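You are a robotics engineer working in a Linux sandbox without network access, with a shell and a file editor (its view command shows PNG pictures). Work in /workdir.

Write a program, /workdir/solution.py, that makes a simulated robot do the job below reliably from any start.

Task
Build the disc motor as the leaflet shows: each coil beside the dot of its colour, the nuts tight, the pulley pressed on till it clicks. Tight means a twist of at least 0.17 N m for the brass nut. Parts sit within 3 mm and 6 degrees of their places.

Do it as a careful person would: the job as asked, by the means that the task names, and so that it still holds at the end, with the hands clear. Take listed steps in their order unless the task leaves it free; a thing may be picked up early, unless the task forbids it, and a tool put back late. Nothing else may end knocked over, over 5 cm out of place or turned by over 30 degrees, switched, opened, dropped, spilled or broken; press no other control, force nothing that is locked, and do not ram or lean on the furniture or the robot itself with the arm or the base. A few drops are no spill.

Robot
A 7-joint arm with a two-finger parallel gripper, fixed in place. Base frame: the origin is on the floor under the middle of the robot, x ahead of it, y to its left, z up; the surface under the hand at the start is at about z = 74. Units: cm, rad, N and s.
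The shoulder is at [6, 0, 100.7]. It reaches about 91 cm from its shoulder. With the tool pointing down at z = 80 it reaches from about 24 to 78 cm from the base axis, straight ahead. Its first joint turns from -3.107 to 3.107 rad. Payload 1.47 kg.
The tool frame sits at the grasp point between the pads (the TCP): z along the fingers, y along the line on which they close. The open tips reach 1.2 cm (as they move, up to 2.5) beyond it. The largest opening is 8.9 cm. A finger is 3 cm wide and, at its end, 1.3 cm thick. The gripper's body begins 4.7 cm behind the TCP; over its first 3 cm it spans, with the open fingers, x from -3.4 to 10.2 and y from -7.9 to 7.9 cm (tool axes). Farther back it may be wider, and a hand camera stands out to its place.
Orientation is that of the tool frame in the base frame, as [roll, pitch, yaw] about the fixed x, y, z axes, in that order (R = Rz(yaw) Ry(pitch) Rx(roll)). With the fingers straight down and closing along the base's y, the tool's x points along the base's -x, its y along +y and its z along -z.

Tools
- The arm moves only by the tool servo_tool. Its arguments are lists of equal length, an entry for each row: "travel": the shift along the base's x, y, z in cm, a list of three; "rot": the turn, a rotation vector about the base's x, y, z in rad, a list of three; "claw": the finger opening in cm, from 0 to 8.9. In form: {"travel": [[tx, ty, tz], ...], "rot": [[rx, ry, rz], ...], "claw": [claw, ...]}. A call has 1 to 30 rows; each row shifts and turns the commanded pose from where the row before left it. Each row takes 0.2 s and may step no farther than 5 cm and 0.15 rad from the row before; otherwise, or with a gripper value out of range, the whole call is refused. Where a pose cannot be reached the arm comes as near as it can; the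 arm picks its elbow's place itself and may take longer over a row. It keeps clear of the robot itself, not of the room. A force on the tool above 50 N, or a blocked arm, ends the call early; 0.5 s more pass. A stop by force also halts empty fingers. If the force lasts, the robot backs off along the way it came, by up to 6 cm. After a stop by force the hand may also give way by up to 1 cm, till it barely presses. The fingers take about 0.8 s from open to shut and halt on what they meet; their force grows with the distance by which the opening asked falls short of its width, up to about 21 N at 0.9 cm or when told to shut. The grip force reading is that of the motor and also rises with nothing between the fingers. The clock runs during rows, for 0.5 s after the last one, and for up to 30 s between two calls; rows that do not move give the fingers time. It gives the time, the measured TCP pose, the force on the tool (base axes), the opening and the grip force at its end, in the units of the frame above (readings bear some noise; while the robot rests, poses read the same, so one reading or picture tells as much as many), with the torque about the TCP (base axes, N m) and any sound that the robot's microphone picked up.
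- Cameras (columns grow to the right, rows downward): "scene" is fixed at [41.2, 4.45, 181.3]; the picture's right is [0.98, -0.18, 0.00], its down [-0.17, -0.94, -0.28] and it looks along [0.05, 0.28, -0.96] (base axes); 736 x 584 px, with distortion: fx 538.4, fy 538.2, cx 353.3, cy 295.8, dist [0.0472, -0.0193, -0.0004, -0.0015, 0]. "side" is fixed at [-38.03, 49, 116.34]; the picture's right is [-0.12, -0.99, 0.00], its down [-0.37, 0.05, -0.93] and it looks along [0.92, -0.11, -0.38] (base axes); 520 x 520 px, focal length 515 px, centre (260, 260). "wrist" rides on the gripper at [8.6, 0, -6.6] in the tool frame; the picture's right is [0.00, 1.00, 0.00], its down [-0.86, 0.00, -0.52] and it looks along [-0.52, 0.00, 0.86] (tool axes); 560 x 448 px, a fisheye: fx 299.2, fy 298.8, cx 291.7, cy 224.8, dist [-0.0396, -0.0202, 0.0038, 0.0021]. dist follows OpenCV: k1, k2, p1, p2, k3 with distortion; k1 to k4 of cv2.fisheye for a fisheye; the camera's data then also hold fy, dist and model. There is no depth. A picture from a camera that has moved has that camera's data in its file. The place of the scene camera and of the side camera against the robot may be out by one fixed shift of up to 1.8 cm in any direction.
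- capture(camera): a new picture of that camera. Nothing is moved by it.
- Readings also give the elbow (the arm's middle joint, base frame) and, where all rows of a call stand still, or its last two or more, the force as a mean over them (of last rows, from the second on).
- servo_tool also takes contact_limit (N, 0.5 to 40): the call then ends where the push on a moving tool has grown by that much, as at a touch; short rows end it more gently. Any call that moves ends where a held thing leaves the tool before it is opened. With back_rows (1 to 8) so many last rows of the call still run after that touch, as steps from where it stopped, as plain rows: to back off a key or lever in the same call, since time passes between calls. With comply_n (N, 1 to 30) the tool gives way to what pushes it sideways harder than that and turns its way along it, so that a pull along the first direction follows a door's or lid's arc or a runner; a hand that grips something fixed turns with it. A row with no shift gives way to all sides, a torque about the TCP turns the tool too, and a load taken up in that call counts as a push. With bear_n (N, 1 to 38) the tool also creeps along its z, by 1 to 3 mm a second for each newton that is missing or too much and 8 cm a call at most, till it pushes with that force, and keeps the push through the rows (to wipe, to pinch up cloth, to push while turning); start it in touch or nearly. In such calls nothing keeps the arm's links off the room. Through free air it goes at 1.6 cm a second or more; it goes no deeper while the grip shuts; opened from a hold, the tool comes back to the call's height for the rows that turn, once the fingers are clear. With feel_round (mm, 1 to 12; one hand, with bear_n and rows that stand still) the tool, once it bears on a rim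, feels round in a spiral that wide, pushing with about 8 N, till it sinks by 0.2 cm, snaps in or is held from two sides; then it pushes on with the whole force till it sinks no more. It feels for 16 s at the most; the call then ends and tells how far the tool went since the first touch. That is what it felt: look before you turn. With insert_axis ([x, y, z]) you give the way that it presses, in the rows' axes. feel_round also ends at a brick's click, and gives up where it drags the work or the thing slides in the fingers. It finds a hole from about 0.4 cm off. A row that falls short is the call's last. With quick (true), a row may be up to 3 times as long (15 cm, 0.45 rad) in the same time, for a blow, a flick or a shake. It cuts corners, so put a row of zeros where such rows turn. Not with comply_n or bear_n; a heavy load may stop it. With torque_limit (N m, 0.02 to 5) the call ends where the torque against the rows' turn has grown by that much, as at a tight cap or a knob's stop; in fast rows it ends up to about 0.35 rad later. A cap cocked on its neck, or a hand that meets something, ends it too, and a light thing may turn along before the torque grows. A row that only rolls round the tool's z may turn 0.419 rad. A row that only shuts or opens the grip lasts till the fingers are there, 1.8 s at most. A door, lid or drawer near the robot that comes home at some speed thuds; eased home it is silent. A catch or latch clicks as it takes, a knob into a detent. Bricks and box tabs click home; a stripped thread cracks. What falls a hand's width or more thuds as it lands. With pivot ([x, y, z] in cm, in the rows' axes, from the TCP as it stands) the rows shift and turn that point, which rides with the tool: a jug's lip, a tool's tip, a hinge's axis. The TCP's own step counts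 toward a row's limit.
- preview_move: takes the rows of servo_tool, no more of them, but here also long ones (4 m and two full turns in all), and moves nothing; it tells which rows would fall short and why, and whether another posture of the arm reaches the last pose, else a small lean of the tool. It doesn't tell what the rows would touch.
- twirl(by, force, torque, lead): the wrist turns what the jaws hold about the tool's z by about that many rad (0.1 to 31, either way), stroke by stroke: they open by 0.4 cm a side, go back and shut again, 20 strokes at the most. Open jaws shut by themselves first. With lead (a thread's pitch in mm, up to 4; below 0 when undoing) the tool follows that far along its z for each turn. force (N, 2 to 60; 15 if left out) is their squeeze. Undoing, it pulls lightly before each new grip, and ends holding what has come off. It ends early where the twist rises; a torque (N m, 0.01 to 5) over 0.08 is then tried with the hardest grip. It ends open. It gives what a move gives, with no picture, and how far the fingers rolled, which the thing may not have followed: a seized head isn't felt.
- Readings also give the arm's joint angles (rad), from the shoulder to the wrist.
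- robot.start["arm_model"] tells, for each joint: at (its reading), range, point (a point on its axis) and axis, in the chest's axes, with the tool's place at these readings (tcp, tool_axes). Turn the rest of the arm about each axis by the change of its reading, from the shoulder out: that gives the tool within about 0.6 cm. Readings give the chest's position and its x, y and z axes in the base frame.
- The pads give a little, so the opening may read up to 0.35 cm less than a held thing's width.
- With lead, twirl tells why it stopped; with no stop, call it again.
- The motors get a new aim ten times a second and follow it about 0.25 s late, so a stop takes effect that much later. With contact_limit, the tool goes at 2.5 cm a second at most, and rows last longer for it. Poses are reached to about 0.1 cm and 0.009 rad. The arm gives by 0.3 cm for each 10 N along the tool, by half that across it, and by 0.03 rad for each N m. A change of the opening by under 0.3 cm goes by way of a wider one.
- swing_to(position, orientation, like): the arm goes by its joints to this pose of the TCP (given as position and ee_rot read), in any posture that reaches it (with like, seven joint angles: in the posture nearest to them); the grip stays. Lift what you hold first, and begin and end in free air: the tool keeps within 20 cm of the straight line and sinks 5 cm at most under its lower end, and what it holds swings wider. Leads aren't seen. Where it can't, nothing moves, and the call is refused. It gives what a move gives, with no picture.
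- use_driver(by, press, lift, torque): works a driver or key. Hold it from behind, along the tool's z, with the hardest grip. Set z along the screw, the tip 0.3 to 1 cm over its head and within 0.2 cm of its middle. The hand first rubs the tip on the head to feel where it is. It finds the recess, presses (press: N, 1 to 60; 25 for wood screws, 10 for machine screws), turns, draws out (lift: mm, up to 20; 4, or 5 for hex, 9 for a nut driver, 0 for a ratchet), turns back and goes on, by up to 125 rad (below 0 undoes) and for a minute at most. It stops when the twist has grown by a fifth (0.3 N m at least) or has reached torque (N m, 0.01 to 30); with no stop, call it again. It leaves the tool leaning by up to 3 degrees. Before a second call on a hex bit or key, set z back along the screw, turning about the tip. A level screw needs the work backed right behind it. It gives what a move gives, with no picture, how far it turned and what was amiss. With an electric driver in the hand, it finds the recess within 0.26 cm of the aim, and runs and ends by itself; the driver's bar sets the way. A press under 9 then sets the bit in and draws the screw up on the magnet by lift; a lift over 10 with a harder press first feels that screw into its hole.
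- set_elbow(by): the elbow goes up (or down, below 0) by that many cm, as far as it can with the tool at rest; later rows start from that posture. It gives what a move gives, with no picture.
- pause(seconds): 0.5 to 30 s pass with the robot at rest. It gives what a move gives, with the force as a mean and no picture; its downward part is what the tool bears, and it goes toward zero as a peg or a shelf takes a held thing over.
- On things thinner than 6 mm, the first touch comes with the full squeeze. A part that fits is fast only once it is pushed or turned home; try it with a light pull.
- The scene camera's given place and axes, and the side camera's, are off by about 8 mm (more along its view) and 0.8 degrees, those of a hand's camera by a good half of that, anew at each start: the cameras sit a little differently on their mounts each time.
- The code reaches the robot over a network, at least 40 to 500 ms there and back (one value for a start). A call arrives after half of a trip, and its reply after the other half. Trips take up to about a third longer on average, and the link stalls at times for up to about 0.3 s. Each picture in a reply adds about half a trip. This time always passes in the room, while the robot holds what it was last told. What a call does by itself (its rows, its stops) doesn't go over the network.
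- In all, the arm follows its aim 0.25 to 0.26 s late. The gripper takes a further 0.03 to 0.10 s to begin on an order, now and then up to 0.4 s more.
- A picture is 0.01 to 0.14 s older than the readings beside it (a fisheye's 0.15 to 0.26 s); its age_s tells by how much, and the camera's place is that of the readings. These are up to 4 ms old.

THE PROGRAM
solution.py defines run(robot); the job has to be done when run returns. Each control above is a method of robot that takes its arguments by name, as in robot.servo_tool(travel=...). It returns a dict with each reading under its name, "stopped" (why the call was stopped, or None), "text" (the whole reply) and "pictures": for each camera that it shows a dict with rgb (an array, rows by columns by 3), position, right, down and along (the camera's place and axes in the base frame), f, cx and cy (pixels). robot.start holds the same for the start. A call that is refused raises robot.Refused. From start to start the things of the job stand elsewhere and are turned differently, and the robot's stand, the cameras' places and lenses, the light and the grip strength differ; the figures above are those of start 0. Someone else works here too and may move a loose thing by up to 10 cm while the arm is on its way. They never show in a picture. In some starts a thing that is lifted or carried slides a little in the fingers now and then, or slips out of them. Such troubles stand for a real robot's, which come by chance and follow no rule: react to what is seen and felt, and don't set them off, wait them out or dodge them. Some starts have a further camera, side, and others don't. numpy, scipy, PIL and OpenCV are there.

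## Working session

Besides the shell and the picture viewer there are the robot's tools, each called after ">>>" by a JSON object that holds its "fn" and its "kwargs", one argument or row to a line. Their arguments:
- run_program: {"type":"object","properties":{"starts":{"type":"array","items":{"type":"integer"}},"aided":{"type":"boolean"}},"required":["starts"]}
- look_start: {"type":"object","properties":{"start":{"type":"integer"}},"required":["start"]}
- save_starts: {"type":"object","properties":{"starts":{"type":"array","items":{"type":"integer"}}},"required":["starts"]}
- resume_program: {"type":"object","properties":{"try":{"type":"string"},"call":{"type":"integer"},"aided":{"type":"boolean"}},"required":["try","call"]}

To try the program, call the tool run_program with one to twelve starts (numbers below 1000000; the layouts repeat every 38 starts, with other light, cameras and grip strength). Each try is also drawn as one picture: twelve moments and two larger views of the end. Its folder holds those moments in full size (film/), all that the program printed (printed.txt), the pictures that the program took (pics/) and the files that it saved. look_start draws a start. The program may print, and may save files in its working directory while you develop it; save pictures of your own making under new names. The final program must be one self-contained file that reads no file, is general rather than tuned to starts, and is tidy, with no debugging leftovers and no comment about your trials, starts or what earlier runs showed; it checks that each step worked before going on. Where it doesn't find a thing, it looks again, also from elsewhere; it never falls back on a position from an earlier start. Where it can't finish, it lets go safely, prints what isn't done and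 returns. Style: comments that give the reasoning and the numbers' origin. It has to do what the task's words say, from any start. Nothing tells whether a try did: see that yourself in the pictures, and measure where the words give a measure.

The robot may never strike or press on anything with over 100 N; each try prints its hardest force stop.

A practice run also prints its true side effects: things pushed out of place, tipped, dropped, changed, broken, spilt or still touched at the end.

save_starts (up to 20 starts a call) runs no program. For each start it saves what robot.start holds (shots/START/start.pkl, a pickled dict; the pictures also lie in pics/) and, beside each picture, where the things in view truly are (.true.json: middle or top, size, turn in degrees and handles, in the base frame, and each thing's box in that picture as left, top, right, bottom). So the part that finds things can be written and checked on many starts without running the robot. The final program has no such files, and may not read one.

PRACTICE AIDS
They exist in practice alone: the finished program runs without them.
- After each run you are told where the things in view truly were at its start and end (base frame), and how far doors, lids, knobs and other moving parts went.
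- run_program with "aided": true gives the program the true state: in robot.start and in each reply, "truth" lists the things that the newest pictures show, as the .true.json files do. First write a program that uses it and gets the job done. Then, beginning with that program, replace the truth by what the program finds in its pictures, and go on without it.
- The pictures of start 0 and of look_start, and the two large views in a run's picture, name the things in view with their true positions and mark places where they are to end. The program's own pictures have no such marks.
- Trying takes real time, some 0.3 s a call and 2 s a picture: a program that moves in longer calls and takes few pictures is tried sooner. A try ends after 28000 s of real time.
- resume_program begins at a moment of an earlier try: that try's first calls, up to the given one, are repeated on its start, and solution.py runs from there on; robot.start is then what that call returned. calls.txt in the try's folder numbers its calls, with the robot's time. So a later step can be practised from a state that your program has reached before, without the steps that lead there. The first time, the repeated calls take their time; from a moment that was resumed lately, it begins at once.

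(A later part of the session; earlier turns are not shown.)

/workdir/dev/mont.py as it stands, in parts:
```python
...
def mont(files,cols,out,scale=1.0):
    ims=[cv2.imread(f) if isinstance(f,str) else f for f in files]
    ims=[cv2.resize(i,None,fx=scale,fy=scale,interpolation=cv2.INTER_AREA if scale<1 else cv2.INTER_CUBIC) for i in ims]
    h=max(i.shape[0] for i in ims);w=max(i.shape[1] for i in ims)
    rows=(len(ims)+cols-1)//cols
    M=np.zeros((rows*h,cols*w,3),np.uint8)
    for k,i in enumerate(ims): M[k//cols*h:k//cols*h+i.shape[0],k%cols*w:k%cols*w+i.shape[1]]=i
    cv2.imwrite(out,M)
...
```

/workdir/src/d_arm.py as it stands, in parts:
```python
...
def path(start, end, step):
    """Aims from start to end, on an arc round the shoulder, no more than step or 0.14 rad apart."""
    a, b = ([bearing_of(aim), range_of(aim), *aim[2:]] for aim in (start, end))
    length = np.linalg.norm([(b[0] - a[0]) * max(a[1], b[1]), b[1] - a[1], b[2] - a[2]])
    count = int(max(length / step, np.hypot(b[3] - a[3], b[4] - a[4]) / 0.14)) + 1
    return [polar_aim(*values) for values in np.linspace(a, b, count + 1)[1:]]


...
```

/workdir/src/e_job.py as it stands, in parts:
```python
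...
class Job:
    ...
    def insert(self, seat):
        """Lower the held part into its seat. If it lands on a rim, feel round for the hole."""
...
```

View /workdir/v/a.png

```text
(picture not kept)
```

```bash
cd /workdir && grep -v '#DBG' src/e_job.py | sed -n 1,420p
```

```text
# ---------------------------------------------------------------- the job

# width: where the part is gripped. tips: height of the finger tips above its foot, which keeps
# them off whatever stands round its seat. span: the stretch of its axis that has this width.
# slack: a lean from which it falls back on its foot, about half of that at which it topples.
Grip = namedtuple('Grip', 'width tips span slack')
GRIPS = {'bearing': Grip(2.8, 0.65, (0.1, 1.1), 0.6), 'coil': Grip(3.2, 1.35, (0.1, 2.3), 0.5),
         'shaft': Grip(1.2, 6.1, (4.5, 7.0), 0), 'rotor': Grip(2.8, 1.0, (1.1, 2.1), 0),
         'sleeve': Grip(1.6, 3.2, (2.8, 4.8), 0), 'plate': Grip(4.0, 0.6, (0.65, 1.25), 0),
         'nut': Grip(2.5, 0.9, (0.9, 1.9), 0.25), 'pulley': Grip(3.4, 0.3, (0.1, 1.5), 0.6)}
# A way to grip a part; plain if the hand is upright on an upright part, as most seats need it.
# squaring is the motion by which the closing fingers will turn the part.
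Plan = namedtuple('Plan', 'merit room aim width opening plain squaring', defaults=[np.eye(4)])

ROLLS = np.linspace(-ROLL_LIMIT, ROLL_LIMIT, 39)
TRIES = 12  # for each part
STROKE, PITCH, THREAD = 5.4, 0.1, 8.3  # one turn of the wrist; the studs' pitch; where a nut bites


class Seat:
    """A part's place on the stator; entry is the height at which its foot first meets anything."""

    def __init__(self, name, kind, place, height, entry):
        self.name, self.kind, self.place, self.height, self.entry = name, kind, place, height, entry
        self.colour, self.done = None, False


def leaflet_steps():
    """The seats in the leaflet's order. Heights are above the stator's foot."""
    middle, shaft_top, stud_top = (0, 0), 10.1, 9.0
    return [Seat('lower bearing', 'bearing', middle, DECK, 2.35),
            *[Seat('coil', 'coil', pole, DECK, 4.3) for pole in POLES],
            Seat('shaft', 'shaft', middle, 1.9, 3.0),
            Seat('rotor', 'rotor', middle, 4.55, shaft_top),
            *[Seat('sleeve', 'sleeve', stud, DECK, stud_top) for stud in STUDS],
            Seat('bearing plate', 'plate', middle, 7.0, shaft_top),
            Seat('upper bearing', 'bearing', middle, 7.4, shaft_top),
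            *[Seat('nut', 'nut', stud, 7.7, stud_top) for stud in STUDS],
            Seat('pulley', 'pulley', middle, 8.9, shaft_top)]


def aim_with(tool_point, point, yaw, tilt):
    """The aim that brings a point of the hand to a point of the room."""
    return np.array([*(point - hand_pose([0, 0, 0, yaw, tilt])[:3, :3] @ tool_point), yaw, tilt])


def way_to_rest(kind, axis):
    """For a held part with this axis (tool frame): the least lean at which the hand can put it
    down (upright, lying or on its head), and the hand's tilt for that, as mild as may be."""
    if abs(axis[1]) > 0.7:  # held by its ends
        return TAU / 4, 0.0
    for lean in (0, TAU / 4, -TAU / 4, np.pi):
        exact = wrap(np.arctan2(axis[0], -axis[2]) + lean)
        slack = min(GRIPS[kind].slack, 0.25 if lean else 1)
        tilt = np.clip(np.clip(exact, STEEPEST[0], 0.6), exact - slack, exact + slack)
        if STEEPEST[0] - 0.1 < tilt < STEEPEST[1] + 0.15:
            return abs(lean), tilt


def upright_plans(thing, points, rolls, tilts):
    """Grasps from above. A tilted hand reaches farther, but pinches with its fingers' low corners."""
    width, tips, *_ = GRIPS[thing.kind]
    for tilt, roll in lattice(tilts, rolls):
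        yaw, ahead = bearing_of(thing.position) + roll, max(0.4, 1.5 - 2.2 * tilt)
        height = tips if thing.kind == 'plate' else max(0.3, tips - ahead * np.tan(tilt))
        corner = thing.position - ahead * heading(yaw) + height * UP
        aim = aim_with([-1.5, 0, finger_tip(width)], corner, yaw, tilt)
        if reachable(aim) and reachable(raised(aim, 4)):
            for spare in (1.4, 0.7):
                room = clearance(aim, finger_boxes(width + spare) + BODY, points)
                merit = 4 * min(room, 0.4) + min(room, 1.5) + 0.4 * spare - 0.1 * abs(roll)
                yield Plan(merit - (1.5 + tilt) * (tilt > 0), room, aim, width, width + spare, tilt == 0)


def awkward_plans(thing, points, table, skews):
    """Grasps of a fallen or hemmed-in part. The fingers close level, so they must close across
    its axis, or along it if it lies flat. Grasps that can bring it nearer to upright rank first.
    A skew (-1 to 1) turns the hand off square, by up to 0.8 rad on a rod and 0.25 on the rest."""
    shape, axis, bearing = thing.shape, thing.pose[:3, 2], bearing_of(thing.middle)
    grips = [(GRIPS[thing.kind].width, GRIPS[thing.kind].span)]
    if thing.kind == 'shaft' and lean_of(thing.pose) > 0.8:
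        grips.append((1.8, (1.2, 2.6)))  # the collar
    along = np.arctan2(axis[1], axis[0]) - bearing
    rolls = ROLLS[1::3] if abs(axis[2]) > 0.99 else wrap(along + np.array([0, np.pi]))
    ways = [(roll, width, apply(thing.pose, np.outer(np.linspace(*span, 9), UP)))
            for roll in rolls for width, span in grips]
    if abs(axis[2]) < 0.1 and shape.height < 6:
        ends = thing.middle + np.outer(np.linspace(-0.6, 0.6, 9), UP)
        ways += [(wrap(along + side), shape.height, ends) for side in (-TAU / 4, TAU / 4)]
    points, tilts = np.vstack([points, thing.skin]), (*STEEPEST, -0.4, -0.2, 0, 0.25, 0.5, 0.65, 0.82)
    for (roll, width, line), tilt, skew in product(ways, tilts, skews):
        axes, tip = hand_pose([0, 0, 0, bearing + roll, tilt])[:3, :3], finger_tip(width)
        lean, last_tilt = way_to_rest(thing.kind, axis @ axes)
        progress = lean < lean_of(thing.pose) - 0.7
        last_height = -((thing.skin - line[4]) @ axes @ hand_pose([0, 0, 0, 0, last_tilt])[2, :3]).min()
        skew *= 0.8 if width < 1.7 and shape.height > 5 else 0.25
        squaring = make_pose(line[4], skew * UP) @ make_pose(-line[4])
        for x in np.arange(-2.0, 2.1, 0.2):
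            # The fingers' low corners must clear the bench now, and when the part is put down.
            deepest = min((height - 0.12 - 1.55 * abs(np.sin(t)) - x * np.sin(t)) / np.cos(t)
                          for height, t in ((line[4, 2] - table, tilt), (last_height, last_tilt)))
            for depth, spare in product({min(deepest, 1.4), min(deepest, 0.4)}, (1.4, 0.7)):
                held = (line - line[4]) @ axes + [x, 0, tip - depth]
                cover = (np.mean((np.abs(held[:, 0]) < 1.4) & (held[:, 2] < tip - 0.1))
                         * np.linalg.norm(line[8] - line[0]))
                aim = aim_with(held[4], line[4], bearing + roll + skew, tilt)
                if (abs(roll + skew) < ROLL_LIMIT and cover > 0.4 and lowest(aim, BODY) > table + 0.5
                        and reachable(aim) and reachable(raised(aim, 4))):
                    opening = min(width + spare + 5 * np.tan(abs(skew)), OPEN)
                    room = clearance(aim, finger_boxes(opening) + BODY, points)
                    merit = (30 * min(room, 0.08) + 7 * min(room, 0.25) + min(room, 0.7)
                             + min(cover, 1.2) + min(1.5 - abs(x), depth, 0.7)
                             + 2.5 * progress - 0.5 * (width != grips[0][0]) - 5 * abs(skew)
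                             - 0.1 * abs(roll) - 0.7 * max(abs(tilt), abs(last_tilt)) ** 2)
                    yield Plan(merit, room, aim, width, opening, False, squaring)


class Job:
    def __init__(self, robot):
        self.arm = Arm(robot)
        self.seats = leaflet_steps()
        self.stator = None
        self.fixtures, self.loose = [], []
        # The part in the hand, its pose in the hand's frame and the fingers' gap on it.
        self.held = self.grasp = self.width = None
        self.bench = None  # an outline that is known to lie on the bench
        self.first_views = []
        # For getting a part back: where the hand lost it, and the places and grasps tried in vain.
        self.last_seen, self.searched, self.fumbled = self.arm.hand[:3, 3], [], []
        # The scene camera is pointed at the work, which tells where to look. Its axis is followed
        # down to the bench's given height.
        scene = robot.start['pictures']['scene']
        eye, along = np.array(scene['position']), np.array(scene['along'])
        self.facing = bearing_of(eye + along * (BENCH_HEIGHT - eye[2]) / along[2])

    @property
    def table(self):
        return self.stator.position[2]

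    def seat_position(self, seat, height):
        return apply(self.stator.pose, [*seat.place, height])

    def seated(self, seat):
        return Thing(seat.kind, self.stator.pose @ make_pose([*seat.place, seat.height]), seat.colour)

    def motor(self):
        return [self.stator, *[self.seated(seat) for seat in self.seats if seat.done]]

    def things(self, but=None):
        return [thing for thing in (*self.motor(), *self.fixtures, *self.loose) if thing is not but]

    def obstacles(self, but=None):
        """Points on all that is in the way. The hand comes from above, so overhangs reach down."""
        overhangs = [part.skin - depth * UP for part in self.motor()[1:] if part.shape.radius > 5
                     for depth in (1.5, 3.0)]
        return np.vstack([thing.skin for thing in self.things(but)] + overhangs)

    # ------------------------------------------------------------ moving about

    def travel(self, goal):
        """Up, across and down, as low as what stands on the way allows."""
        arm, points = self.arm, self.obstacles()
        boxes = finger_boxes(max(arm.claw, arm.gap)) + BODY
        if self.held:
            skin = apply(self.grasp, self.held.shape.skin)
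            boxes.append(np.transpose([skin.min(0), skin.max(0)]))

        def clear(aim, margin=1.0):
            return lowest(aim, boxes) > self.table + margin and clearance(aim, boxes, points) > margin

        def across(first, last, step):
            return [within_reach(aim) for aim in path(first, last, step)]

        def crossing(start, end):
            for z in np.arange(min(start[2], end[2], 105), 106, 0.75):
                first, last = (within_reach(raised(aim, max(0, z - aim[2]))) for aim in (start, end))
                if clear(first) and clear(last) and all(map(clear, across(first, last, 1.5))):
                    break
            return first, last

        def go(first, last):
            # The servo cuts corners by what it covers in its 0.25 s lag, so they get a row of rest.
            stopped = arm.rows(path(arm.aim, first, 2.0) + [first] + across(first, last, 3.0))
            self.check_grip()
            if stopped not in (None, 'out of reach'):
                raise Trouble(f'the arm was stopped on its way ({stopped})')

        if arm.contorted or folded(arm.aim) or folded(goal):
            # Passing through straight, the servo would turn the wrist over.
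            go(*crossing(arm.aim, squared(arm.aim)))
            arm.swing_over(goal)
            first, last = crossing(squared(goal), goal)
            go(first, last)
        else:
            first, last = crossing(arm.aim, goal)
            go(first, last)
            # On a long way the servo lets the elbow wander; a swing puts the posture right.
            if abs(last[4] * np.sin(last[3] - bearing_of(last))) < 0.1:
                top = last
                while top[2] < 103 and not clear(top, min(0.6 + arm.stray, 4.9)):
                    top = within_reach(raised(top, 0.75))
                if top is not last:
                    arm.move(top)
                arm.try_swing(top)
        stopped = np.abs(goal - arm.aim).max() > 0.1 and arm.move(last, goal, step=1.5)
        self.check_grip()
        if stopped:
            raise Trouble(f'the arm was stopped on its way ({stopped})')


    def withdraw(self):
        """Straight up to above everything, and open."""
        arm = self.arm
        if arm.aim is None:  # the starting posture is not one that aims describe
            arm.note(arm.robot.servo_tool(travel=[[0, 0, max(0, 106 - arm.hand[2, 3]) / 8]] * 8,
                                          rot=[[0, 0, 0]] * 8, claw=[OPEN] * 8))
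        else:
            arm.swing_over(arm.aim * [1, 1, 1, 1, 0])
            arm.grip(OPEN)

    # ------------------------------------------------------------ looking over the bench

    def fan(self, shift):
        """Views straight down from two arcs; the fingers hide different strips in each."""
        self.withdraw()
        # Beyond 1.9 rad the arm would meet the robot's own body.
        bearings = np.linspace(*np.clip(self.facing + shift + np.array([-1.3, 1.3]), -1.9, 1.9), 11)
        if bearing_of(self.arm.hand[:3, 3]) > self.facing:
            bearings = bearings[::-1]
        # 0.543 rad is the camera's own slant.
        views = self.arm.look_from([polar_aim(bearing, (60, 38)[i % 2], 103, bearing, 0.543)
                                    for i, bearing in enumerate(bearings)])
        if len(views) < 3:
            raise Trouble('the arm could not get over the bench')
        return views

    def views_round(self, point):
        """Close views from above and from three sides, well clear of all that is known."""
        views, boxes, points = [], finger_boxes(OPEN) + BODY, self.obstacles()
        self.arm.grip(OPEN)
        for roll, tilt in ((-2.0, 0), (0, 0), (0, 0.5), (2.0, 0)):
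            aim = within_reach(aim_with([0, 0, 10.5], point, bearing_of(point) + roll, tilt))
            while clearance(aim, boxes, points) < 4:
                aim = within_reach(raised(aim, 1))
            if reachable(aim, slack=0.3):
                self.travel(aim)
                views.append(self.arm.look())
        return views

    def first_look(self, views):
        """Find the stator, calibrate the camera on it and read its dots."""
        arm = self.arm
        arm.mat = mat_tint(views)
        for view in views:
            view.set_mat(arm.mat)
        stator = find_stator(views, BENCH_HEIGHT)
        if stator is None or settle(stator, best_views(stator, views, 1), (), 1) < 0.2:
            raise Trouble('the stator was not found')
        # Different rolls and tilts tell the camera's offsets apart from the stator's place.
        aims = [aim_with([0, 0, 15], stator.position + DECK * UP, bearing_of(stator.position) + roll, tilt)
                for roll, tilt in ((0, 0.6), (1.0, 0.35), (2.2, 0), (0, 0), (-1.0, 0.35), (-2.2, 0))]
        aims = [within_reach(raised(aim, max(0, stator.position[2] + 17 - aim[2]))) for aim in aims]
        arm.swing(overhead(aims[0]))
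        close = arm.look_from(aims)
        mount = calibrate(stator, close + best_views(stator, views, 3))
        if len(close) < 4 or min(scores(stator, [view])[0] for view in close) < CONVINCING['stator']:
            raise Trouble('the views of the stator disagree')
        for view in views:
            view.set_mount(mount)
        for seat, dot in zip([seat for seat in self.seats if seat.kind == 'coil'], DOTS):
            points = patch(stator, dot, 0.25, DECK)
            seat.colour = max(COLOURS, key=lambda colour: tone_share(colour, close, points).mean())
        if any(sum(seat.colour == colour for seat in self.seats) != 2 for colour in COLOURS):
            raise Trouble('the dots could not be read')
        arm.mount, self.stator = mount, stator

    def follow_stator(self, views):
        """Find the stator again, which may have been pushed by up to 12 cm and turned."""
        if settle(self.stator, best_views(self.stator, views), self.motor()[1:], 0.6) > CONVINCING['stator']:
            return
        showing = best_views(self.stator, views, 3)
        guesses = [Thing('stator', nudged(self.stator.pose, [0, 0, 0, 0, 0, turn]))
                   for turn in np.linspace(-0.9, 0.9, 31)]
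        self.stator = max(guesses, key=lambda guess: slide(guess, showing, (), 12, 0.4))
        if settle(self.stator, best_views(self.stator, views), (), 0.6) < 0.15:
            raise Trouble('the stator was not found')

    def survey(self, attempt):
        """List the parts that are still to be fitted. Every other attempt repeats the opening views,
        which shows what has changed; the rest look from other places."""
        views = self.fan((0, 0.13, 0, -0.13, 0, 0.3, 0, -0.3)[attempt % 8])
        if self.stator is None:
            self.first_look(views)
            self.first_views = [(view.eye, view.tints) for view in views]
        else:
            self.follow_stator(views)
            for view, (eye, earlier) in product(views, self.first_views):
                if np.linalg.norm(view.eye - eye) < 0.5:
                    view.set_news(earlier)
        centre = polar_aim(self.facing, 45, self.table, 0, 0)[:3]
        for kind in ('leaflet', 'rack'):
            if all(thing.kind != kind for thing in self.fixtures):
                self.fixtures += find(kind, None, views, centre, [self.stator])[:1]
        self.loose = [thing for thing in self.loose if still_there(thing, views, self.things(thing))]
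        newcomers, missing = [], self.missing()
        # Large and coloured parts first: what they claim cannot be taken for a small grey one.
        for kind, colour in sorted(missing, key=lambda part: list(FACES).index(part[0])):
            found = find(kind, colour, views, centre, self.things() + newcomers)
            newcomers += [thing for thing in found if self.on_bench(thing.position, 20)][:missing[kind, colour]]
        # From afar a fallen part can pass for a standing one, so doubtful ones get a closer look.
        self.loose += newcomers
        for thing in newcomers:
            if self.bench is not None or thing.score < 1.2 * CONVINCING[thing.kind]:
                self.loose.remove(thing)
                self.examine(thing.kind, thing.colour, thing.middle, [thing.pose])
        if self.bench is None:
            self.bench = cv2.convexHull(np.float32([t.position[:2] for t in (self.stator, *self.loose)]))
        for kind, colour in self.missing().elements():
            self.hunt(kind, colour, views, centre)

    def missing(self):
        return (Counter((seat.kind, seat.colour) for seat in self.seats if not seat.done)
                - Counter((thing.kind, thing.colour) for thing in self.loose))

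    def on_bench(self, spot, margin):
        if abs(bearing_of(spot)) > 2.15 or range_of(spot) > 95:
            return False
        return self.bench is None or cv2.pointPolygonTest(self.bench, spot[:2].tolist(), True) > -margin

    def open_seats(self, kind):
        """Poses in which a part of this kind may sit in a seat: home, or not yet pushed or screwed down."""
        return [nudged(self.seated(seat).pose, [0, 0, rise, 0, 0, 0]) for rise in (0, 0.3, 0.6)
                for seat in self.seats if seat.kind == kind and not seat.done]

    def examine(self, kind, colour, centre, guesses=()):
        """Look closely for a part near centre, however it lies, and list it if it is there."""
        def off(spot):
            return np.linalg.norm(spot - centre)

        views, others = self.views_round(centre), self.things()
        foot, guesses_and_seats = [*centre[:2], self.table], [*guesses, *self.open_seats(kind)]
        # It may have rolled or been moved some way off, but traces count the less the farther off they are.
        spots = peaks(*tone_in_space(kind, colour, views, foot, 11, others), 2, 12) if views else []
        spots = sorted((pair for pair in spots if off(pair[1]) < 10.5),
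                       key=lambda pair: (9 + off(pair[1]) ** 2) / pair[0])
        spots = [spot for _, spot in spots[:1]]
        if any(off(spot) > 2 for spot in spots) or len(guesses) > len(spots):
            spots.append(centre)
        for spot in spots:
            close = self.views_round(spot) if off(spot) > 5 else views
            if len(close) > 1:
                thing = locate(kind, colour, spot, close, others, self.table, guesses_and_seats)
                twin = any(np.linalg.norm(thing.middle - other.middle) < 1
                           for other in others if other.kind == kind or other in self.loose)
                # Edges of other things can line up into a part that would lie inside the bench.
                if not twin and thing.middle[2] > self.table and convincing(thing, close, others):
                    self.loose.append(thing)
                    return thing
        self.searched.append(centre)
        return None

    def hunt(self, kind, colour, views, centre):
        """A part that isn't standing on the bench has fallen over, or onto the motor."""
        def promise(pair):
            strength, spot = pair
            tries = sum(np.linalg.norm(spot - searched) < 2.5 for searched in self.searched)
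            return strength * 0.25 ** tries / (1 + (np.hypot(*(spot - self.last_seen)[:2]) / 12) ** 2)

        def on_motor(views):
            spots = peaks(*tone_in_space(kind, colour, views, self.stator.position, 13, self.things()), 2, 30)
            return [pair for pair in spots if np.hypot(*(pair[1] - self.stator.position)[:2]) < 11]

        def found_among(spots):
            return any(self.examine(kind, colour, max(spots, key=promise)[1]) for _ in spots[:2])

        bench = [pair for pair in spots_on_bench(kind, colour, views, centre, self.things(), 40)
                 if self.on_bench(pair[1], 20)]
        if found_among(bench + on_motor(views)):
            return
        views = self.views_round(self.stator.position + 4 * UP)
        # It may have dropped right into a seat, where little of it shows but its edges.
        for pose in self.open_seats(kind):
            thing = Thing(kind, pose, colour)
            thing.score = fit(thing, views, self.things(), 0.2 * ANY_WAY)
            if convincing(thing, views, self.things()):
                self.loose.append(thing)
                return
        if kind in ('bearing', 'shaft') and len(views) > 1:
            guesses = steel_on_motor(kind, views, self.stator, self.things())
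            if self.examine(kind, colour, apply(guesses[0], SHAPES[kind].middle), guesses):
                return
        found_among(bench + on_motor(views))

    def track_stator(self, view, part=None):
        """Follow a small shift of the stator; part is one more thing that hides it. Once the plate
        is on, some views show little of the stator itself, and the plate stands in."""
        guides = [thing for thing in self.motor() if thing.kind in ('stator', 'plate')]
        for search, guide in product((False, True), guides):
            seen = Thing(guide.kind, guide.pose)
            others = [thing for thing in (*self.things(), part) if thing and thing.kind != guide.kind]
            score = settle(seen, [view], others, 1.5) if search else fit(seen, [view], others, LEVEL_AND_YAW)
            if score > 0.3:
                self.stator.pose = seen.pose @ np.linalg.inv(guide.pose) @ self.stator.pose
                return True
        return False

    def check_stator(self, view):
        if not self.track_stator(view, self.held):
            raise Trouble('the stator is not where it was')

    # ------------------------------------------------------------ picking up and setting down

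    def plan_grasp(self, thing, rolls=ROLLS):
        def merit(plan):
            alike = [0.6, 0.6, 0.6, 0.5, 0.1]
            return plan.merit - 2 * sum((np.abs(plan.aim - aim) < alike).all() for aim in self.fumbled)

        points = self.obstacles(thing)
```

```bash
cd /workdir && grep -v '#DBG' src/e_job.py | sed -n 420,660p; sed -n 340,520p runs/028_start294/calls.txt | awk '{printf "%s:%s:%s ", $1,$2,$4}'
```

```text
        points = self.obstacles(thing)
        points = points[np.hypot(*(points - thing.middle).T[:2]) < 35]
        plans = upright_plans(thing, points, rolls, (0, 0.2, 0.35, 0.5, 0.65, 0.8)) if thing.upright else []
        plan = max(plans, key=merit, default=None)
        if not thing.upright or (plan and plan.room < 0.1):
            # Either end of some parts may become the foot; the hand's side of the part then decides.
            either_end = thing.kind in TWO_ENDED and lean_of(thing.pose) > 0.8
            ends = [thing, thing.flipped()] if either_end else [thing]
            # Far out, the hand cannot turn to every side, and has to take the part askew.
            for skews in ([0], np.linspace(-1, 1, 17)):
                plans = [plan for end in ends for plan in awkward_plans(end, points, self.table, skews)]
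                if plans:
                    break
            other = max(plans, key=merit, default=None)
            if plan is None or (other and other.room > plan.room + 0.1):
                plan = other
        return plan

    def pick(self, thing, plan):
        """Grip the thing and measure how it sits in the hand."""
        arm = self.arm
        if plan is None:
            raise Trouble(f'the {thing.kind} is out of reach')
        rise = thing.skin[:, 2].max() - lowest(plan.aim, finger_boxes(plan.width))
        arm.claw = max(plan.opening, min(arm.claw, plan.opening + 1))
        self.travel(within_reach(raised(plan.aim, rise + 1.8)))
        arm.grip(plan.opening)
        # The thing may have been moved while the arm was on its way, so the last look is from close by.
        seen, views, others = Thing(thing.kind, thing.pose), [arm.look()], self.things(thing)
        score = settle(seen, views, others, 0.8)
        if score < CONVINCING[thing.kind] * (1 if thing.upright else 0.6):
            self.loose.remove(thing)
            raise Trouble(f'the {thing.kind} is not where it was')
        aim = plan.aim
        # A fallen part was measured from four sides, which one view outweighs only by a clear gain.
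        if thing.upright or score > scores(thing, views, others)[0] + 0.12:
            aim, thing.pose = aim + [*seen.position - thing.position, 0, 0], seen.pose
        self.loose.remove(thing)
        self.fumbled.append(aim)
        # A leaning part may stand higher than it was measured, so there an early touch is worth a try.
        early = 0.25 if thing.upright else 1.2
        if arm.move(raised(aim, rise + 0.8), aim, step=0.45, contact_limit=5) and arm.aim[2] > aim[2] + early:
            raise Trouble(f'the fingers met something on the way down to the {thing.kind}')
        arm.grip(0)
        if abs(arm.gap - plan.width) > 0.35:
            arm.grip(plan.opening)
            raise Trouble(f'the fingers missed the {thing.kind}')
        self.fumbled.pop()
        view = arm.look()
        # The fingers have turned it square and pushed it into their middle.
        thing.pose, closing = plan.squaring @ thing.pose, view.hand[:3, 1]
        thing.pose = make_pose(closing * (closing @ (view.hand[:3, 3] - thing.middle))) @ thing.pose
        if thing.upright:
            score = settle(thing, [view], self.things(), 0.3)
        self.held, self.grasp, self.width = thing, np.linalg.inv(view.hand) @ thing.pose, arm.gap
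        if not thing.upright:
            self.check_held(view)
        if thing.kind in TWO_ENDED and way_to_rest(thing.kind, -self.grasp[:3, 2])[0] < self.rest[0]:
            self.grasp = Thing(thing.kind, self.grasp).flipped().pose

    @property
    def rest(self):
        return way_to_rest(self.held.kind, self.grasp[:3, 2])

    def check_grip(self):
        if self.held and self.arm.gap < self.width - 0.6:
            kind, self.held = self.held.kind, None
            raise Trouble(f'the {kind} slipped out of the fingers')

    def check_held(self, view):
        """Measure how the part sits now: it can slide along the pads and pitch between them."""
        self.check_grip()
        thing, (across, closing, along) = self.held, view.hand[:3, :3].T
        thing.pose, others = view.hand @ self.grasp, self.things()
        known = scores(thing, [view], others)[0]
        steps = lattice(np.linspace(-0.8, 0.8, 17), np.linspace(-0.8, 0.8, 17))
        shifts, pads = steps @ [across, along], apply(view.hand, [0, 0, finger_tip(self.width) - 0.5])
        tries = [(0, Thing(thing.kind, thing.pose))]
        for pitch in np.linspace(-0.3, 0.3, 13):
            guess = Thing(thing.kind, make_pose(pads, pitch * closing) @ make_pose(-pads) @ thing.pose)
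            result = scores(guess, [view], others, shifts, coarse=True) - 0.05 * np.hypot(*steps.T)
            guess.pose[:3, 3] += shifts[result.argmax()]
            tries.append((result.max() - 0.1 * abs(pitch), guess))
        freedoms = [[*0.1 * across, 0, 0, 0], [*0.1 * along, 0, 0, 0], [*0.03 * closing, 0, 0, 0],
                    [0, 0, 0, *0.05 * closing], [0, 0, 0, *0.05 * (thing.kind == 'plate') * UP]]
        guesses = [tries[0][1], max(tries, key=lambda pair: pair[0])[1]]
        near, far = (fit(guess, [view], others, freedoms) for guess in guesses)
        best = guesses[int(far > near + 0.05)]
        # One view tells distance less well than the bench did, so only a clear gain counts, the more
        # so for a long slide: a dark part before a dark ground also fits farther down the line of sight.
        length = np.linalg.norm(best.position - thing.position)
        if scores(best, [view], others)[0] > known + max(0.12, 0.3 * length):
            thing.pose, self.grasp = best.pose, np.linalg.inv(view.hand) @ best.pose

    def aim_for(self, position, yaw):
        """The aim at which the held part rests on a surface at position, upright if it can."""
        held, tilt = Thing(self.held.kind, self.grasp), self.rest[1]
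        height = -((held.skin - held.middle) @ hand_pose([0, 0, 0, 0, tilt])[2, :3]).min()
        return aim_with(held.middle, position + height * UP, yaw, tilt)

    def release(self, spare):
        """Open a little, and rise until the tips are above the part."""
        arm, thing = self.arm, self.held
        thing.pose, self.held = arm.hand @ self.grasp, None
        arm.grip(self.width + spare)
        rise = thing.skin[:, 2].max() + 2.0 - lowest(arm.aim, finger_boxes(arm.gap))
        arm.move(raised(arm.aim, rise), step=1.0)

    def plan_drop(self, position, yaws):
        """Of these yaws, the one that leaves the most room when the fingers open, and that room."""
        arm, points, boxes = self.arm, self.obstacles(), finger_boxes(self.width + 0.7) + BODY
        plans = []
        for yaw in yaws:
            aim = self.aim_for(position, yaw)
            if reachable(aim) and reachable(raised(aim, 8)):
                room = clearance(aim, boxes, points)
                turn = abs(yaw - bearing_of(position) - arm.aim[3] + bearing_of(arm.aim))
                plans.append((min(room, 1.0) - 0.03 * turn, yaw, room))
        return max(plans)[1:] if plans else (yaws[len(yaws) // 2], -1)

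    def free_spot(self, keep_off):
        """A place nearby, in easy reach, with room to put the held part down and grip it anew."""
        (lean, tilt), boxes = self.rest, finger_boxes(5) + BODY
        points = np.vstack([self.obstacles(), *keep_off])
        spots = [polar_aim(self.facing + bearing, distance, self.table, 0, 0)[:3]
                 for bearing, distance in lattice(np.arange(-1.3, 1.1, 0.04), range(40, 65, 2))]
        spots = np.array([spot for spot in spots if self.on_bench(spot, 1)])
        rooms = cKDTree(points[:, :2]).query(spots[:, :2])[0] - self.held.shape.radius

        def merit(spot, room):
            # A part that has to lie first needs room for the steep grasp that rights it.
            aims = [np.array([*spot + 2.5 * UP, bearing_of(spot), t]) for t in (tilt, *STEEPEST * bool(lean))]
            hand = min(clearance(aim, boxes, points) if reachable(aim) and reachable(raised(aim, 8)) else -3
                       for aim in aims)
            return min(room, 6) + 3 * min(room, hand, 1.2) - 0.1 * np.linalg.norm(spot - self.arm.aim[:3])

        return max(zip(spots, rooms), key=lambda pair: merit(*pair))[0]

    def set_down(self, keep_off=()):
        """Put the held part on the bench. If it has to lie, it is pointed at the shoulder, which
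        suits the steep grasp that rights it."""
        arm, thing, spot = self.arm, self.held, self.free_spot(keep_off)
        by_its_ends, (lean, tilt) = abs(self.grasp[1, 2]) > 0.7, self.rest
        rolls = [-TAU / 4, TAU / 4] if by_its_ends else [0] if lean or abs(tilt) > 0.3 else ROLLS
        yaw, _ = self.plan_drop(spot, bearing_of(spot) + np.array(rolls))
        self.travel(self.aim_for(spot + 1.5 * UP, yaw))
        self.check_held(arm.look())
        arm.move(*[self.aim_for(spot + rise * UP, yaw) for rise in (0.7, -0.5)], step=0.2, contact_limit=3)
        self.check_grip()
        self.release(1.0)
        if lean_of(thing.pose) < 0.1:
            thing.pose = make_pose([*thing.position[:2], self.table], yaw_of(thing.pose) * UP)
            self.loose.append(thing)
            return thing
        arm.move(within_reach(raised(arm.aim, 4)))
        thing = self.examine(thing.kind, thing.colour, thing.middle, [thing.pose])
        if thing is None:
            raise Trouble('the part did not stay where it was put')
        return thing

    def hook_nearer(self, plate):
        """Draw in a plate whose boss is out of reach, with the shut tips in its nearest window."""
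        arm, tip = self.arm, [-1.5, 0, finger_tip(0)]
        yaw, tilt = bearing_of(plate.position), 0.85

        def at_window(rise):
            window = min(apply(plate.pose, [(*p, 0) for p in WINDOWS]), key=range_of)
            return aim_with(tip, window + rise * UP, yaw, tilt)

        arm.claw = 0
        self.travel(within_reach(at_window(2.5)))
        if settle(plate, [arm.look()], self.things(), 0.8) < CONVINCING['plate']:
            raise Trouble('the plate is not where it was')
        arm.move(at_window(1.0), at_window(-0.2), step=0.2, contact_limit=3)
        pull = range_of(plate.position) - 80
        arm.move(polar_aim(bearing_of(arm.aim), range_of(arm.aim) - pull, *arm.aim[2:]), step=0.5)
        arm.move(raised(arm.aim, 5))
        plate.pose = make_pose(-(pull - 0.8) * heading(yaw)) @ plate.pose
        view = arm.look()
        spin(plate, [view], self.things(), np.linspace(-0.5, 0.5, 11))
        if settle(plate, [view], self.things(), 2) < CONVINCING['plate']:
            raise Trouble('the plate did not follow the fingers')

    # ------------------------------------------------------------ the stator

    def farthest_stud(self, shift=0):
        return max(range_of(stud + shift) for stud in apply(self.stator.pose, [(*p, 0) for p in STUDS]))

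    def bring_stator_within_reach(self):
        """Nuts need the hand upright over each stud. If one is too far, slide the stator nearer."""
        for _ in range(3):
            if self.farthest_stud() < 69.5:  # the upright hand reaches 70 cm where sleeves enter
                return
            start = self.stator.position.copy()
            shifts = [way * next((d for d in np.arange(1, 20, 0.5) if self.farthest_stud(d * way) < 68), 20)
                      for way in map(heading, bearing_of(start) + np.pi + np.linspace(-0.8, 0.8, 9))]

            def room(shift, thing):
                track = np.linspace(start, start + shift, 9)[1:, :2]
                return cKDTree(thing.skin[:, :2]).query(track)[0].min() - self.stator.shape.radius

            def bother(shift):
                # Loose parts can be set aside first; rack and leaflet have to stay.
                crowding = [max(2 - room(shift, thing), 0) * (1 if thing in self.loose else 3)
                            for thing in self.things(self.stator)]
                return sum(crowding) + 0.3 * np.linalg.norm(shift)

            shift = min(shifts, key=bother)
            for thing in [thing for thing in self.loose if room(shift, thing) < 1.0]:
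                self.pick(thing, self.plan_grasp(thing))
                self.set_down([self.stator.skin + shift])
            self.pull_stator(shift)

    def pull_stator(self, shift):
        """Pulled by its leading pole, the stator follows without turning much."""
        def pole_aim():
            pole = max(apply(self.stator.pose, [(*p, 2.6) for p in POLES]), key=lambda p: p @ shift)
            across = np.arctan2(*(pole - self.stator.position)[1::-1]) + TAU / 4
            yaw = bearing_of(pole) + wrap(across - bearing_of(pole), np.pi)
            return aim_with([0, 0, finger_tip(1.4)], pole, yaw, 0)

        arm = self.arm
        arm.claw = 2.8
        self.travel(raised(pole_aim(), 4))
        self.check_stator(arm.look())
        if arm.move(raised(pole_aim(), 2.5), pole_aim(), step=0.45, contact_limit=5):
            raise Trouble('the fingers met something on the way down to the pole')
        arm.grip(0)
        start = arm.hand[:3, 3] * [1, 1, 0]
        arm.move(arm.aim + [*shift, 0, 0], step=0.6)
        end = arm.hand[:3, 3] * [1, 1, 0]
        arm.grip(2.8)
        arm.move(raised(arm.aim, 9))
        view = arm.look()
        # The pole has come along with the hand; the stator may have swung round it.
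        guesses = [Thing('stator', make_pose(end, turn * UP) @ make_pose(-start) @ self.stator.pose)
                   for turn in np.linspace(-0.8, 0.8, 55)]
        self.stator = max(guesses, key=lambda guess: slide(guess, [view], (), 0.6, 0.2))
        self.check_stator(view)

    # ------------------------------------------------------------ fitting parts
340:676.2:pause 341:676.6:capture 342:685.1:servo_tool 343:686.2:servo_tool 344:687.7:swing_to 345:689.1:servo_tool 346:690.5:pause 347:690.9:capture 348:694.2:servo_tool 349:697.8:servo_tool 350:705.0:twirl 351:706.1:servo_tool 352:709.8:servo_tool 353:711.2:servo_tool 354:714.9:servo_tool 355:716.2:servo_tool 356:720.1:servo_tool 357:721.6:servo_tool 358:725.4:servo_tool 359:726.8:servo_tool 360:730.7:servo_tool 361:732.2:servo_tool 362:735.9:servo_tool 363:737.6:servo_tool 364:741.4:servo_tool 365:742.9:servo_tool 366:746.6:servo_tool 367:748.0:servo_tool 368:751.7:servo_tool 369:753.2:servo_tool 370:757.0:servo_tool 371:758.4:servo_tool 372:762.1:servo_tool 373:763.6:servo_tool 374:767.4:servo_tool 375:768.7:servo_tool 376:772.4:servo_tool 377:773.7:servo_tool 378:775.3:servo_tool 379:786.8:twirl 380:787.9:servo_tool 381:789.7:servo_tool 382:791.2:pause 383:791.6:capture 384:798.3:servo_tool 385:800.0:swing_to 386:801.0:servo_tool 387:802.5:pause 388:802.9:capture 389:805.7:servo_tool 390:807.3:servo_tool 391:808.7:pause 392:809.1:capture 393:814.3:servo_tool 394:816.7:servo_tool 395:819.0:swing_to 396:820.9:servo_tool 397:823.1:swing_to 398:824.6:pause 399:825.0:capture 400:827.2:swing_to 401:828.7:pause 402:829.2:capture 403:832.3:swing_to 404:833.8:pause 405:834.2:capture 406:837.3:swing_to 407:838.7:pause 408:839.2:capture 409:842.2:swing_to 410:843.6:pause 411:844.1:capture 412:847.1:swing_to 413:848.6:pause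 414:849.0:capture 415:851.5:swing_to 416:852.9:pause 417:853.4:capture 418:855.6:swing_to 419:857.0:pause 420:857.5:capture 421:859.9:swing_to 422:861.3:pause 423:861.6:capture 424:863.9:swing_to 425:865.3:pause 426:865.8:capture 427:868.1:swing_to 428:869.6:pause 429:870.0:capture 430:873.9:servo_tool 431:882.0:servo_tool 432:885.2:servo_tool 433:887.9:swing_to 434:889.3:pause 435:889.7:capture 436:894.3:servo_tool 437:895.8:swing_to 438:897.2:pause 439:897.7:capture 440:900.1:servo_tool 441:901.3:swing_to 442:902.7:pause 443:903.1:capture 444:907.8:servo_tool 445:909.5:swing_to 446:910.9:pause 447:911.4:capture 448:922.5:servo_tool 449:924.1:swing_to 450:925.5:servo_tool 451:926.9:pause 452:927.3:capture 453:930.2:servo_tool 454:931.7:servo_tool 455:933.1:pause 456:933.6:capture 457:941.7:servo_tool 458:942.8:servo_tool 459:944.6:swing_to 460:946.1:servo_tool 461:947.5:pause 462:947.9:capture 463:950.7:servo_tool 464:968.6:servo_tool 465:973.1:servo_tool 466:974.9:servo_tool 467:978.7:servo_tool 468:980.3:servo_tool 469:984.0:servo_tool 470:985.7:servo_tool 471:989.5:servo_tool 472:991.0:servo_tool 473:994.7:servo_tool 474:996.0:servo_tool 475:999.8:servo_tool 476:1001.1:servo_tool 477:1004.9:servo_tool 478:1006.2:servo_tool 479:1010.1:servo_tool 480:1011.4:servo_tool 481:1015.1:servo_tool 482:1016.8:servo_tool 483:1020.5:servo_tool 484:1022.0:servo_tool 485:1025.7:servo_tool 486:1027.0:servo_tool 487:1030.7:servo_tool 488:1032.2:servo_tool 489:1036.0:servo_tool 490:1037.3:servo_tool 491:1041.1:servo_tool 492:1042.7:servo_tool 493:1044.2:servo_tool 494:1056.1:twirl 495:1057.2:servo_tool 496:1058.9:servo_tool 497:1060.3:pause 498:1060.8:capture 499:1063.4:servo_tool 500:1067.1:swing_to 501:1068.8:servo_tool 502:1071.5:swing_to 503:1072.8:pause 504:1073.2:capture 505:1076.2:swing_to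 506:1077.7:pause 507:1078.2:capture 508:1081.2:swing_to 509:1082.7:pause 510:1083.1:capture 511:1086.1:swing_to 512:1087.5:pause 513:1088.1:capture 514:1091.1:swing_to 515:1092.5:pause 516:1093.0:capture 517:1095.3:swing_to 518:1096.7:pause 519:1097.2:capture 520:1099.4:swing_to 
```

```bash
cd /workdir && cat dev/mont.py; python3 - <<'E'
import sys,glob,cv2
sys.path.insert(0,'dev')
from mont import mont
F=sorted(glob.glob('runs/028_start294/pics/*_wrist.png'),key=lambda p:int(p.split('/')[-1].split('_')[0]))
N=[int(p.split('/')[-1].split('_')[0]) for p in F]
print(N)
sel=[p for p,n in zip(F,N) if 335<=n<=560]
print(len(sel))
ims=[]
for p in sel[:48]:
    im=cv2.resize(cv2.imread(p),(280,224));cv2.putText(im,p.split('/')[-1][:3],(5,20),0,0.7,(255,255,0),2);ims.append(im)
mont(ims,7,'v/a.png')
E
```

```text
import cv2,numpy as np,sys
def mont(files,cols,out,scale=1.0):
    ims=[cv2.imread(f) if isinstance(f,str) else f for f in files]
    ims=[cv2.resize(i,None,fx=scale,fy=scale,interpolation=cv2.INTER_AREA if scale<1 else cv2.INTER_CUBIC) for i in ims]
    h=max(i.shape[0] for i in ims);w=max(i.shape[1] for i in ims)
    rows=(len(ims)+cols-1)//cols
    M=np.zeros((rows*h,cols*w,3),np.uint8)
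    for k,i in enumerate(ims): M[k//cols*h:k//cols*h+i.shape[0],k%cols*w:k%cols*w+i.shape[1]]=i
    cv2.imwrite(out,M)
if __name__=='__main__':
    mont(sys.argv[4:],int(sys.argv[2]),sys.argv[1],float(sys.argv[3]))
[0, 5, 9, 12, 16, 20, 24, 27, 31, 35, 39, 42, 47, 51, 55, 59, 62, 66, 73, 78, 84, 90, 97, 102, 108, 114, 121, 125, 130, 136, 141, 146, 150, 156, 163, 167, 172, 177, 183, 187, 193, 198, 205, 209, 215, 220, 226, 230, 235, 241, 247, 251, 256, 261, 268, 272, 276, 283, 289, 293, 300, 306, 313, 317, 321, 328, 334, 338, 343, 348, 354, 358, 363, 374, 380, 384, 390, 429, 434, 438, 445, 449, 452, 455, 458, 461, 464, 467, 470, 473, 476, 483, 487, 491, 495, 501, 505, 511, 549, 555, 558, 562, 565, 568, 571, 574, 577, 580, 583, 586, 593, 596, 599, 602, 605, 608, 611, 614, 617, 620, 623, 630, 633, 636, 639, 642, 645, 648, 651, 654, 657, 660, 667, 670, 673, 676, 679, 682, 685, 688, 691, 694, 697, 704, 707, 710, 713, 716, 719, 722, 725, 728, 731, 734, 741, 744, 747, 750, 753, 756, 759, 762, 765, 768, 771, 778, 781, 784, 787, 790, 793, 796, 799, 802, 805, 808, 815, 818, 821, 824, 827, 830, 833, 836, 839, 842, 845, 852, 855, 858, 861, 864, 867, 870, 873, 876, 879, 882, 888, 891, 894, 898, 901, 904, 907, 910, 913, 916, 919]
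34
```

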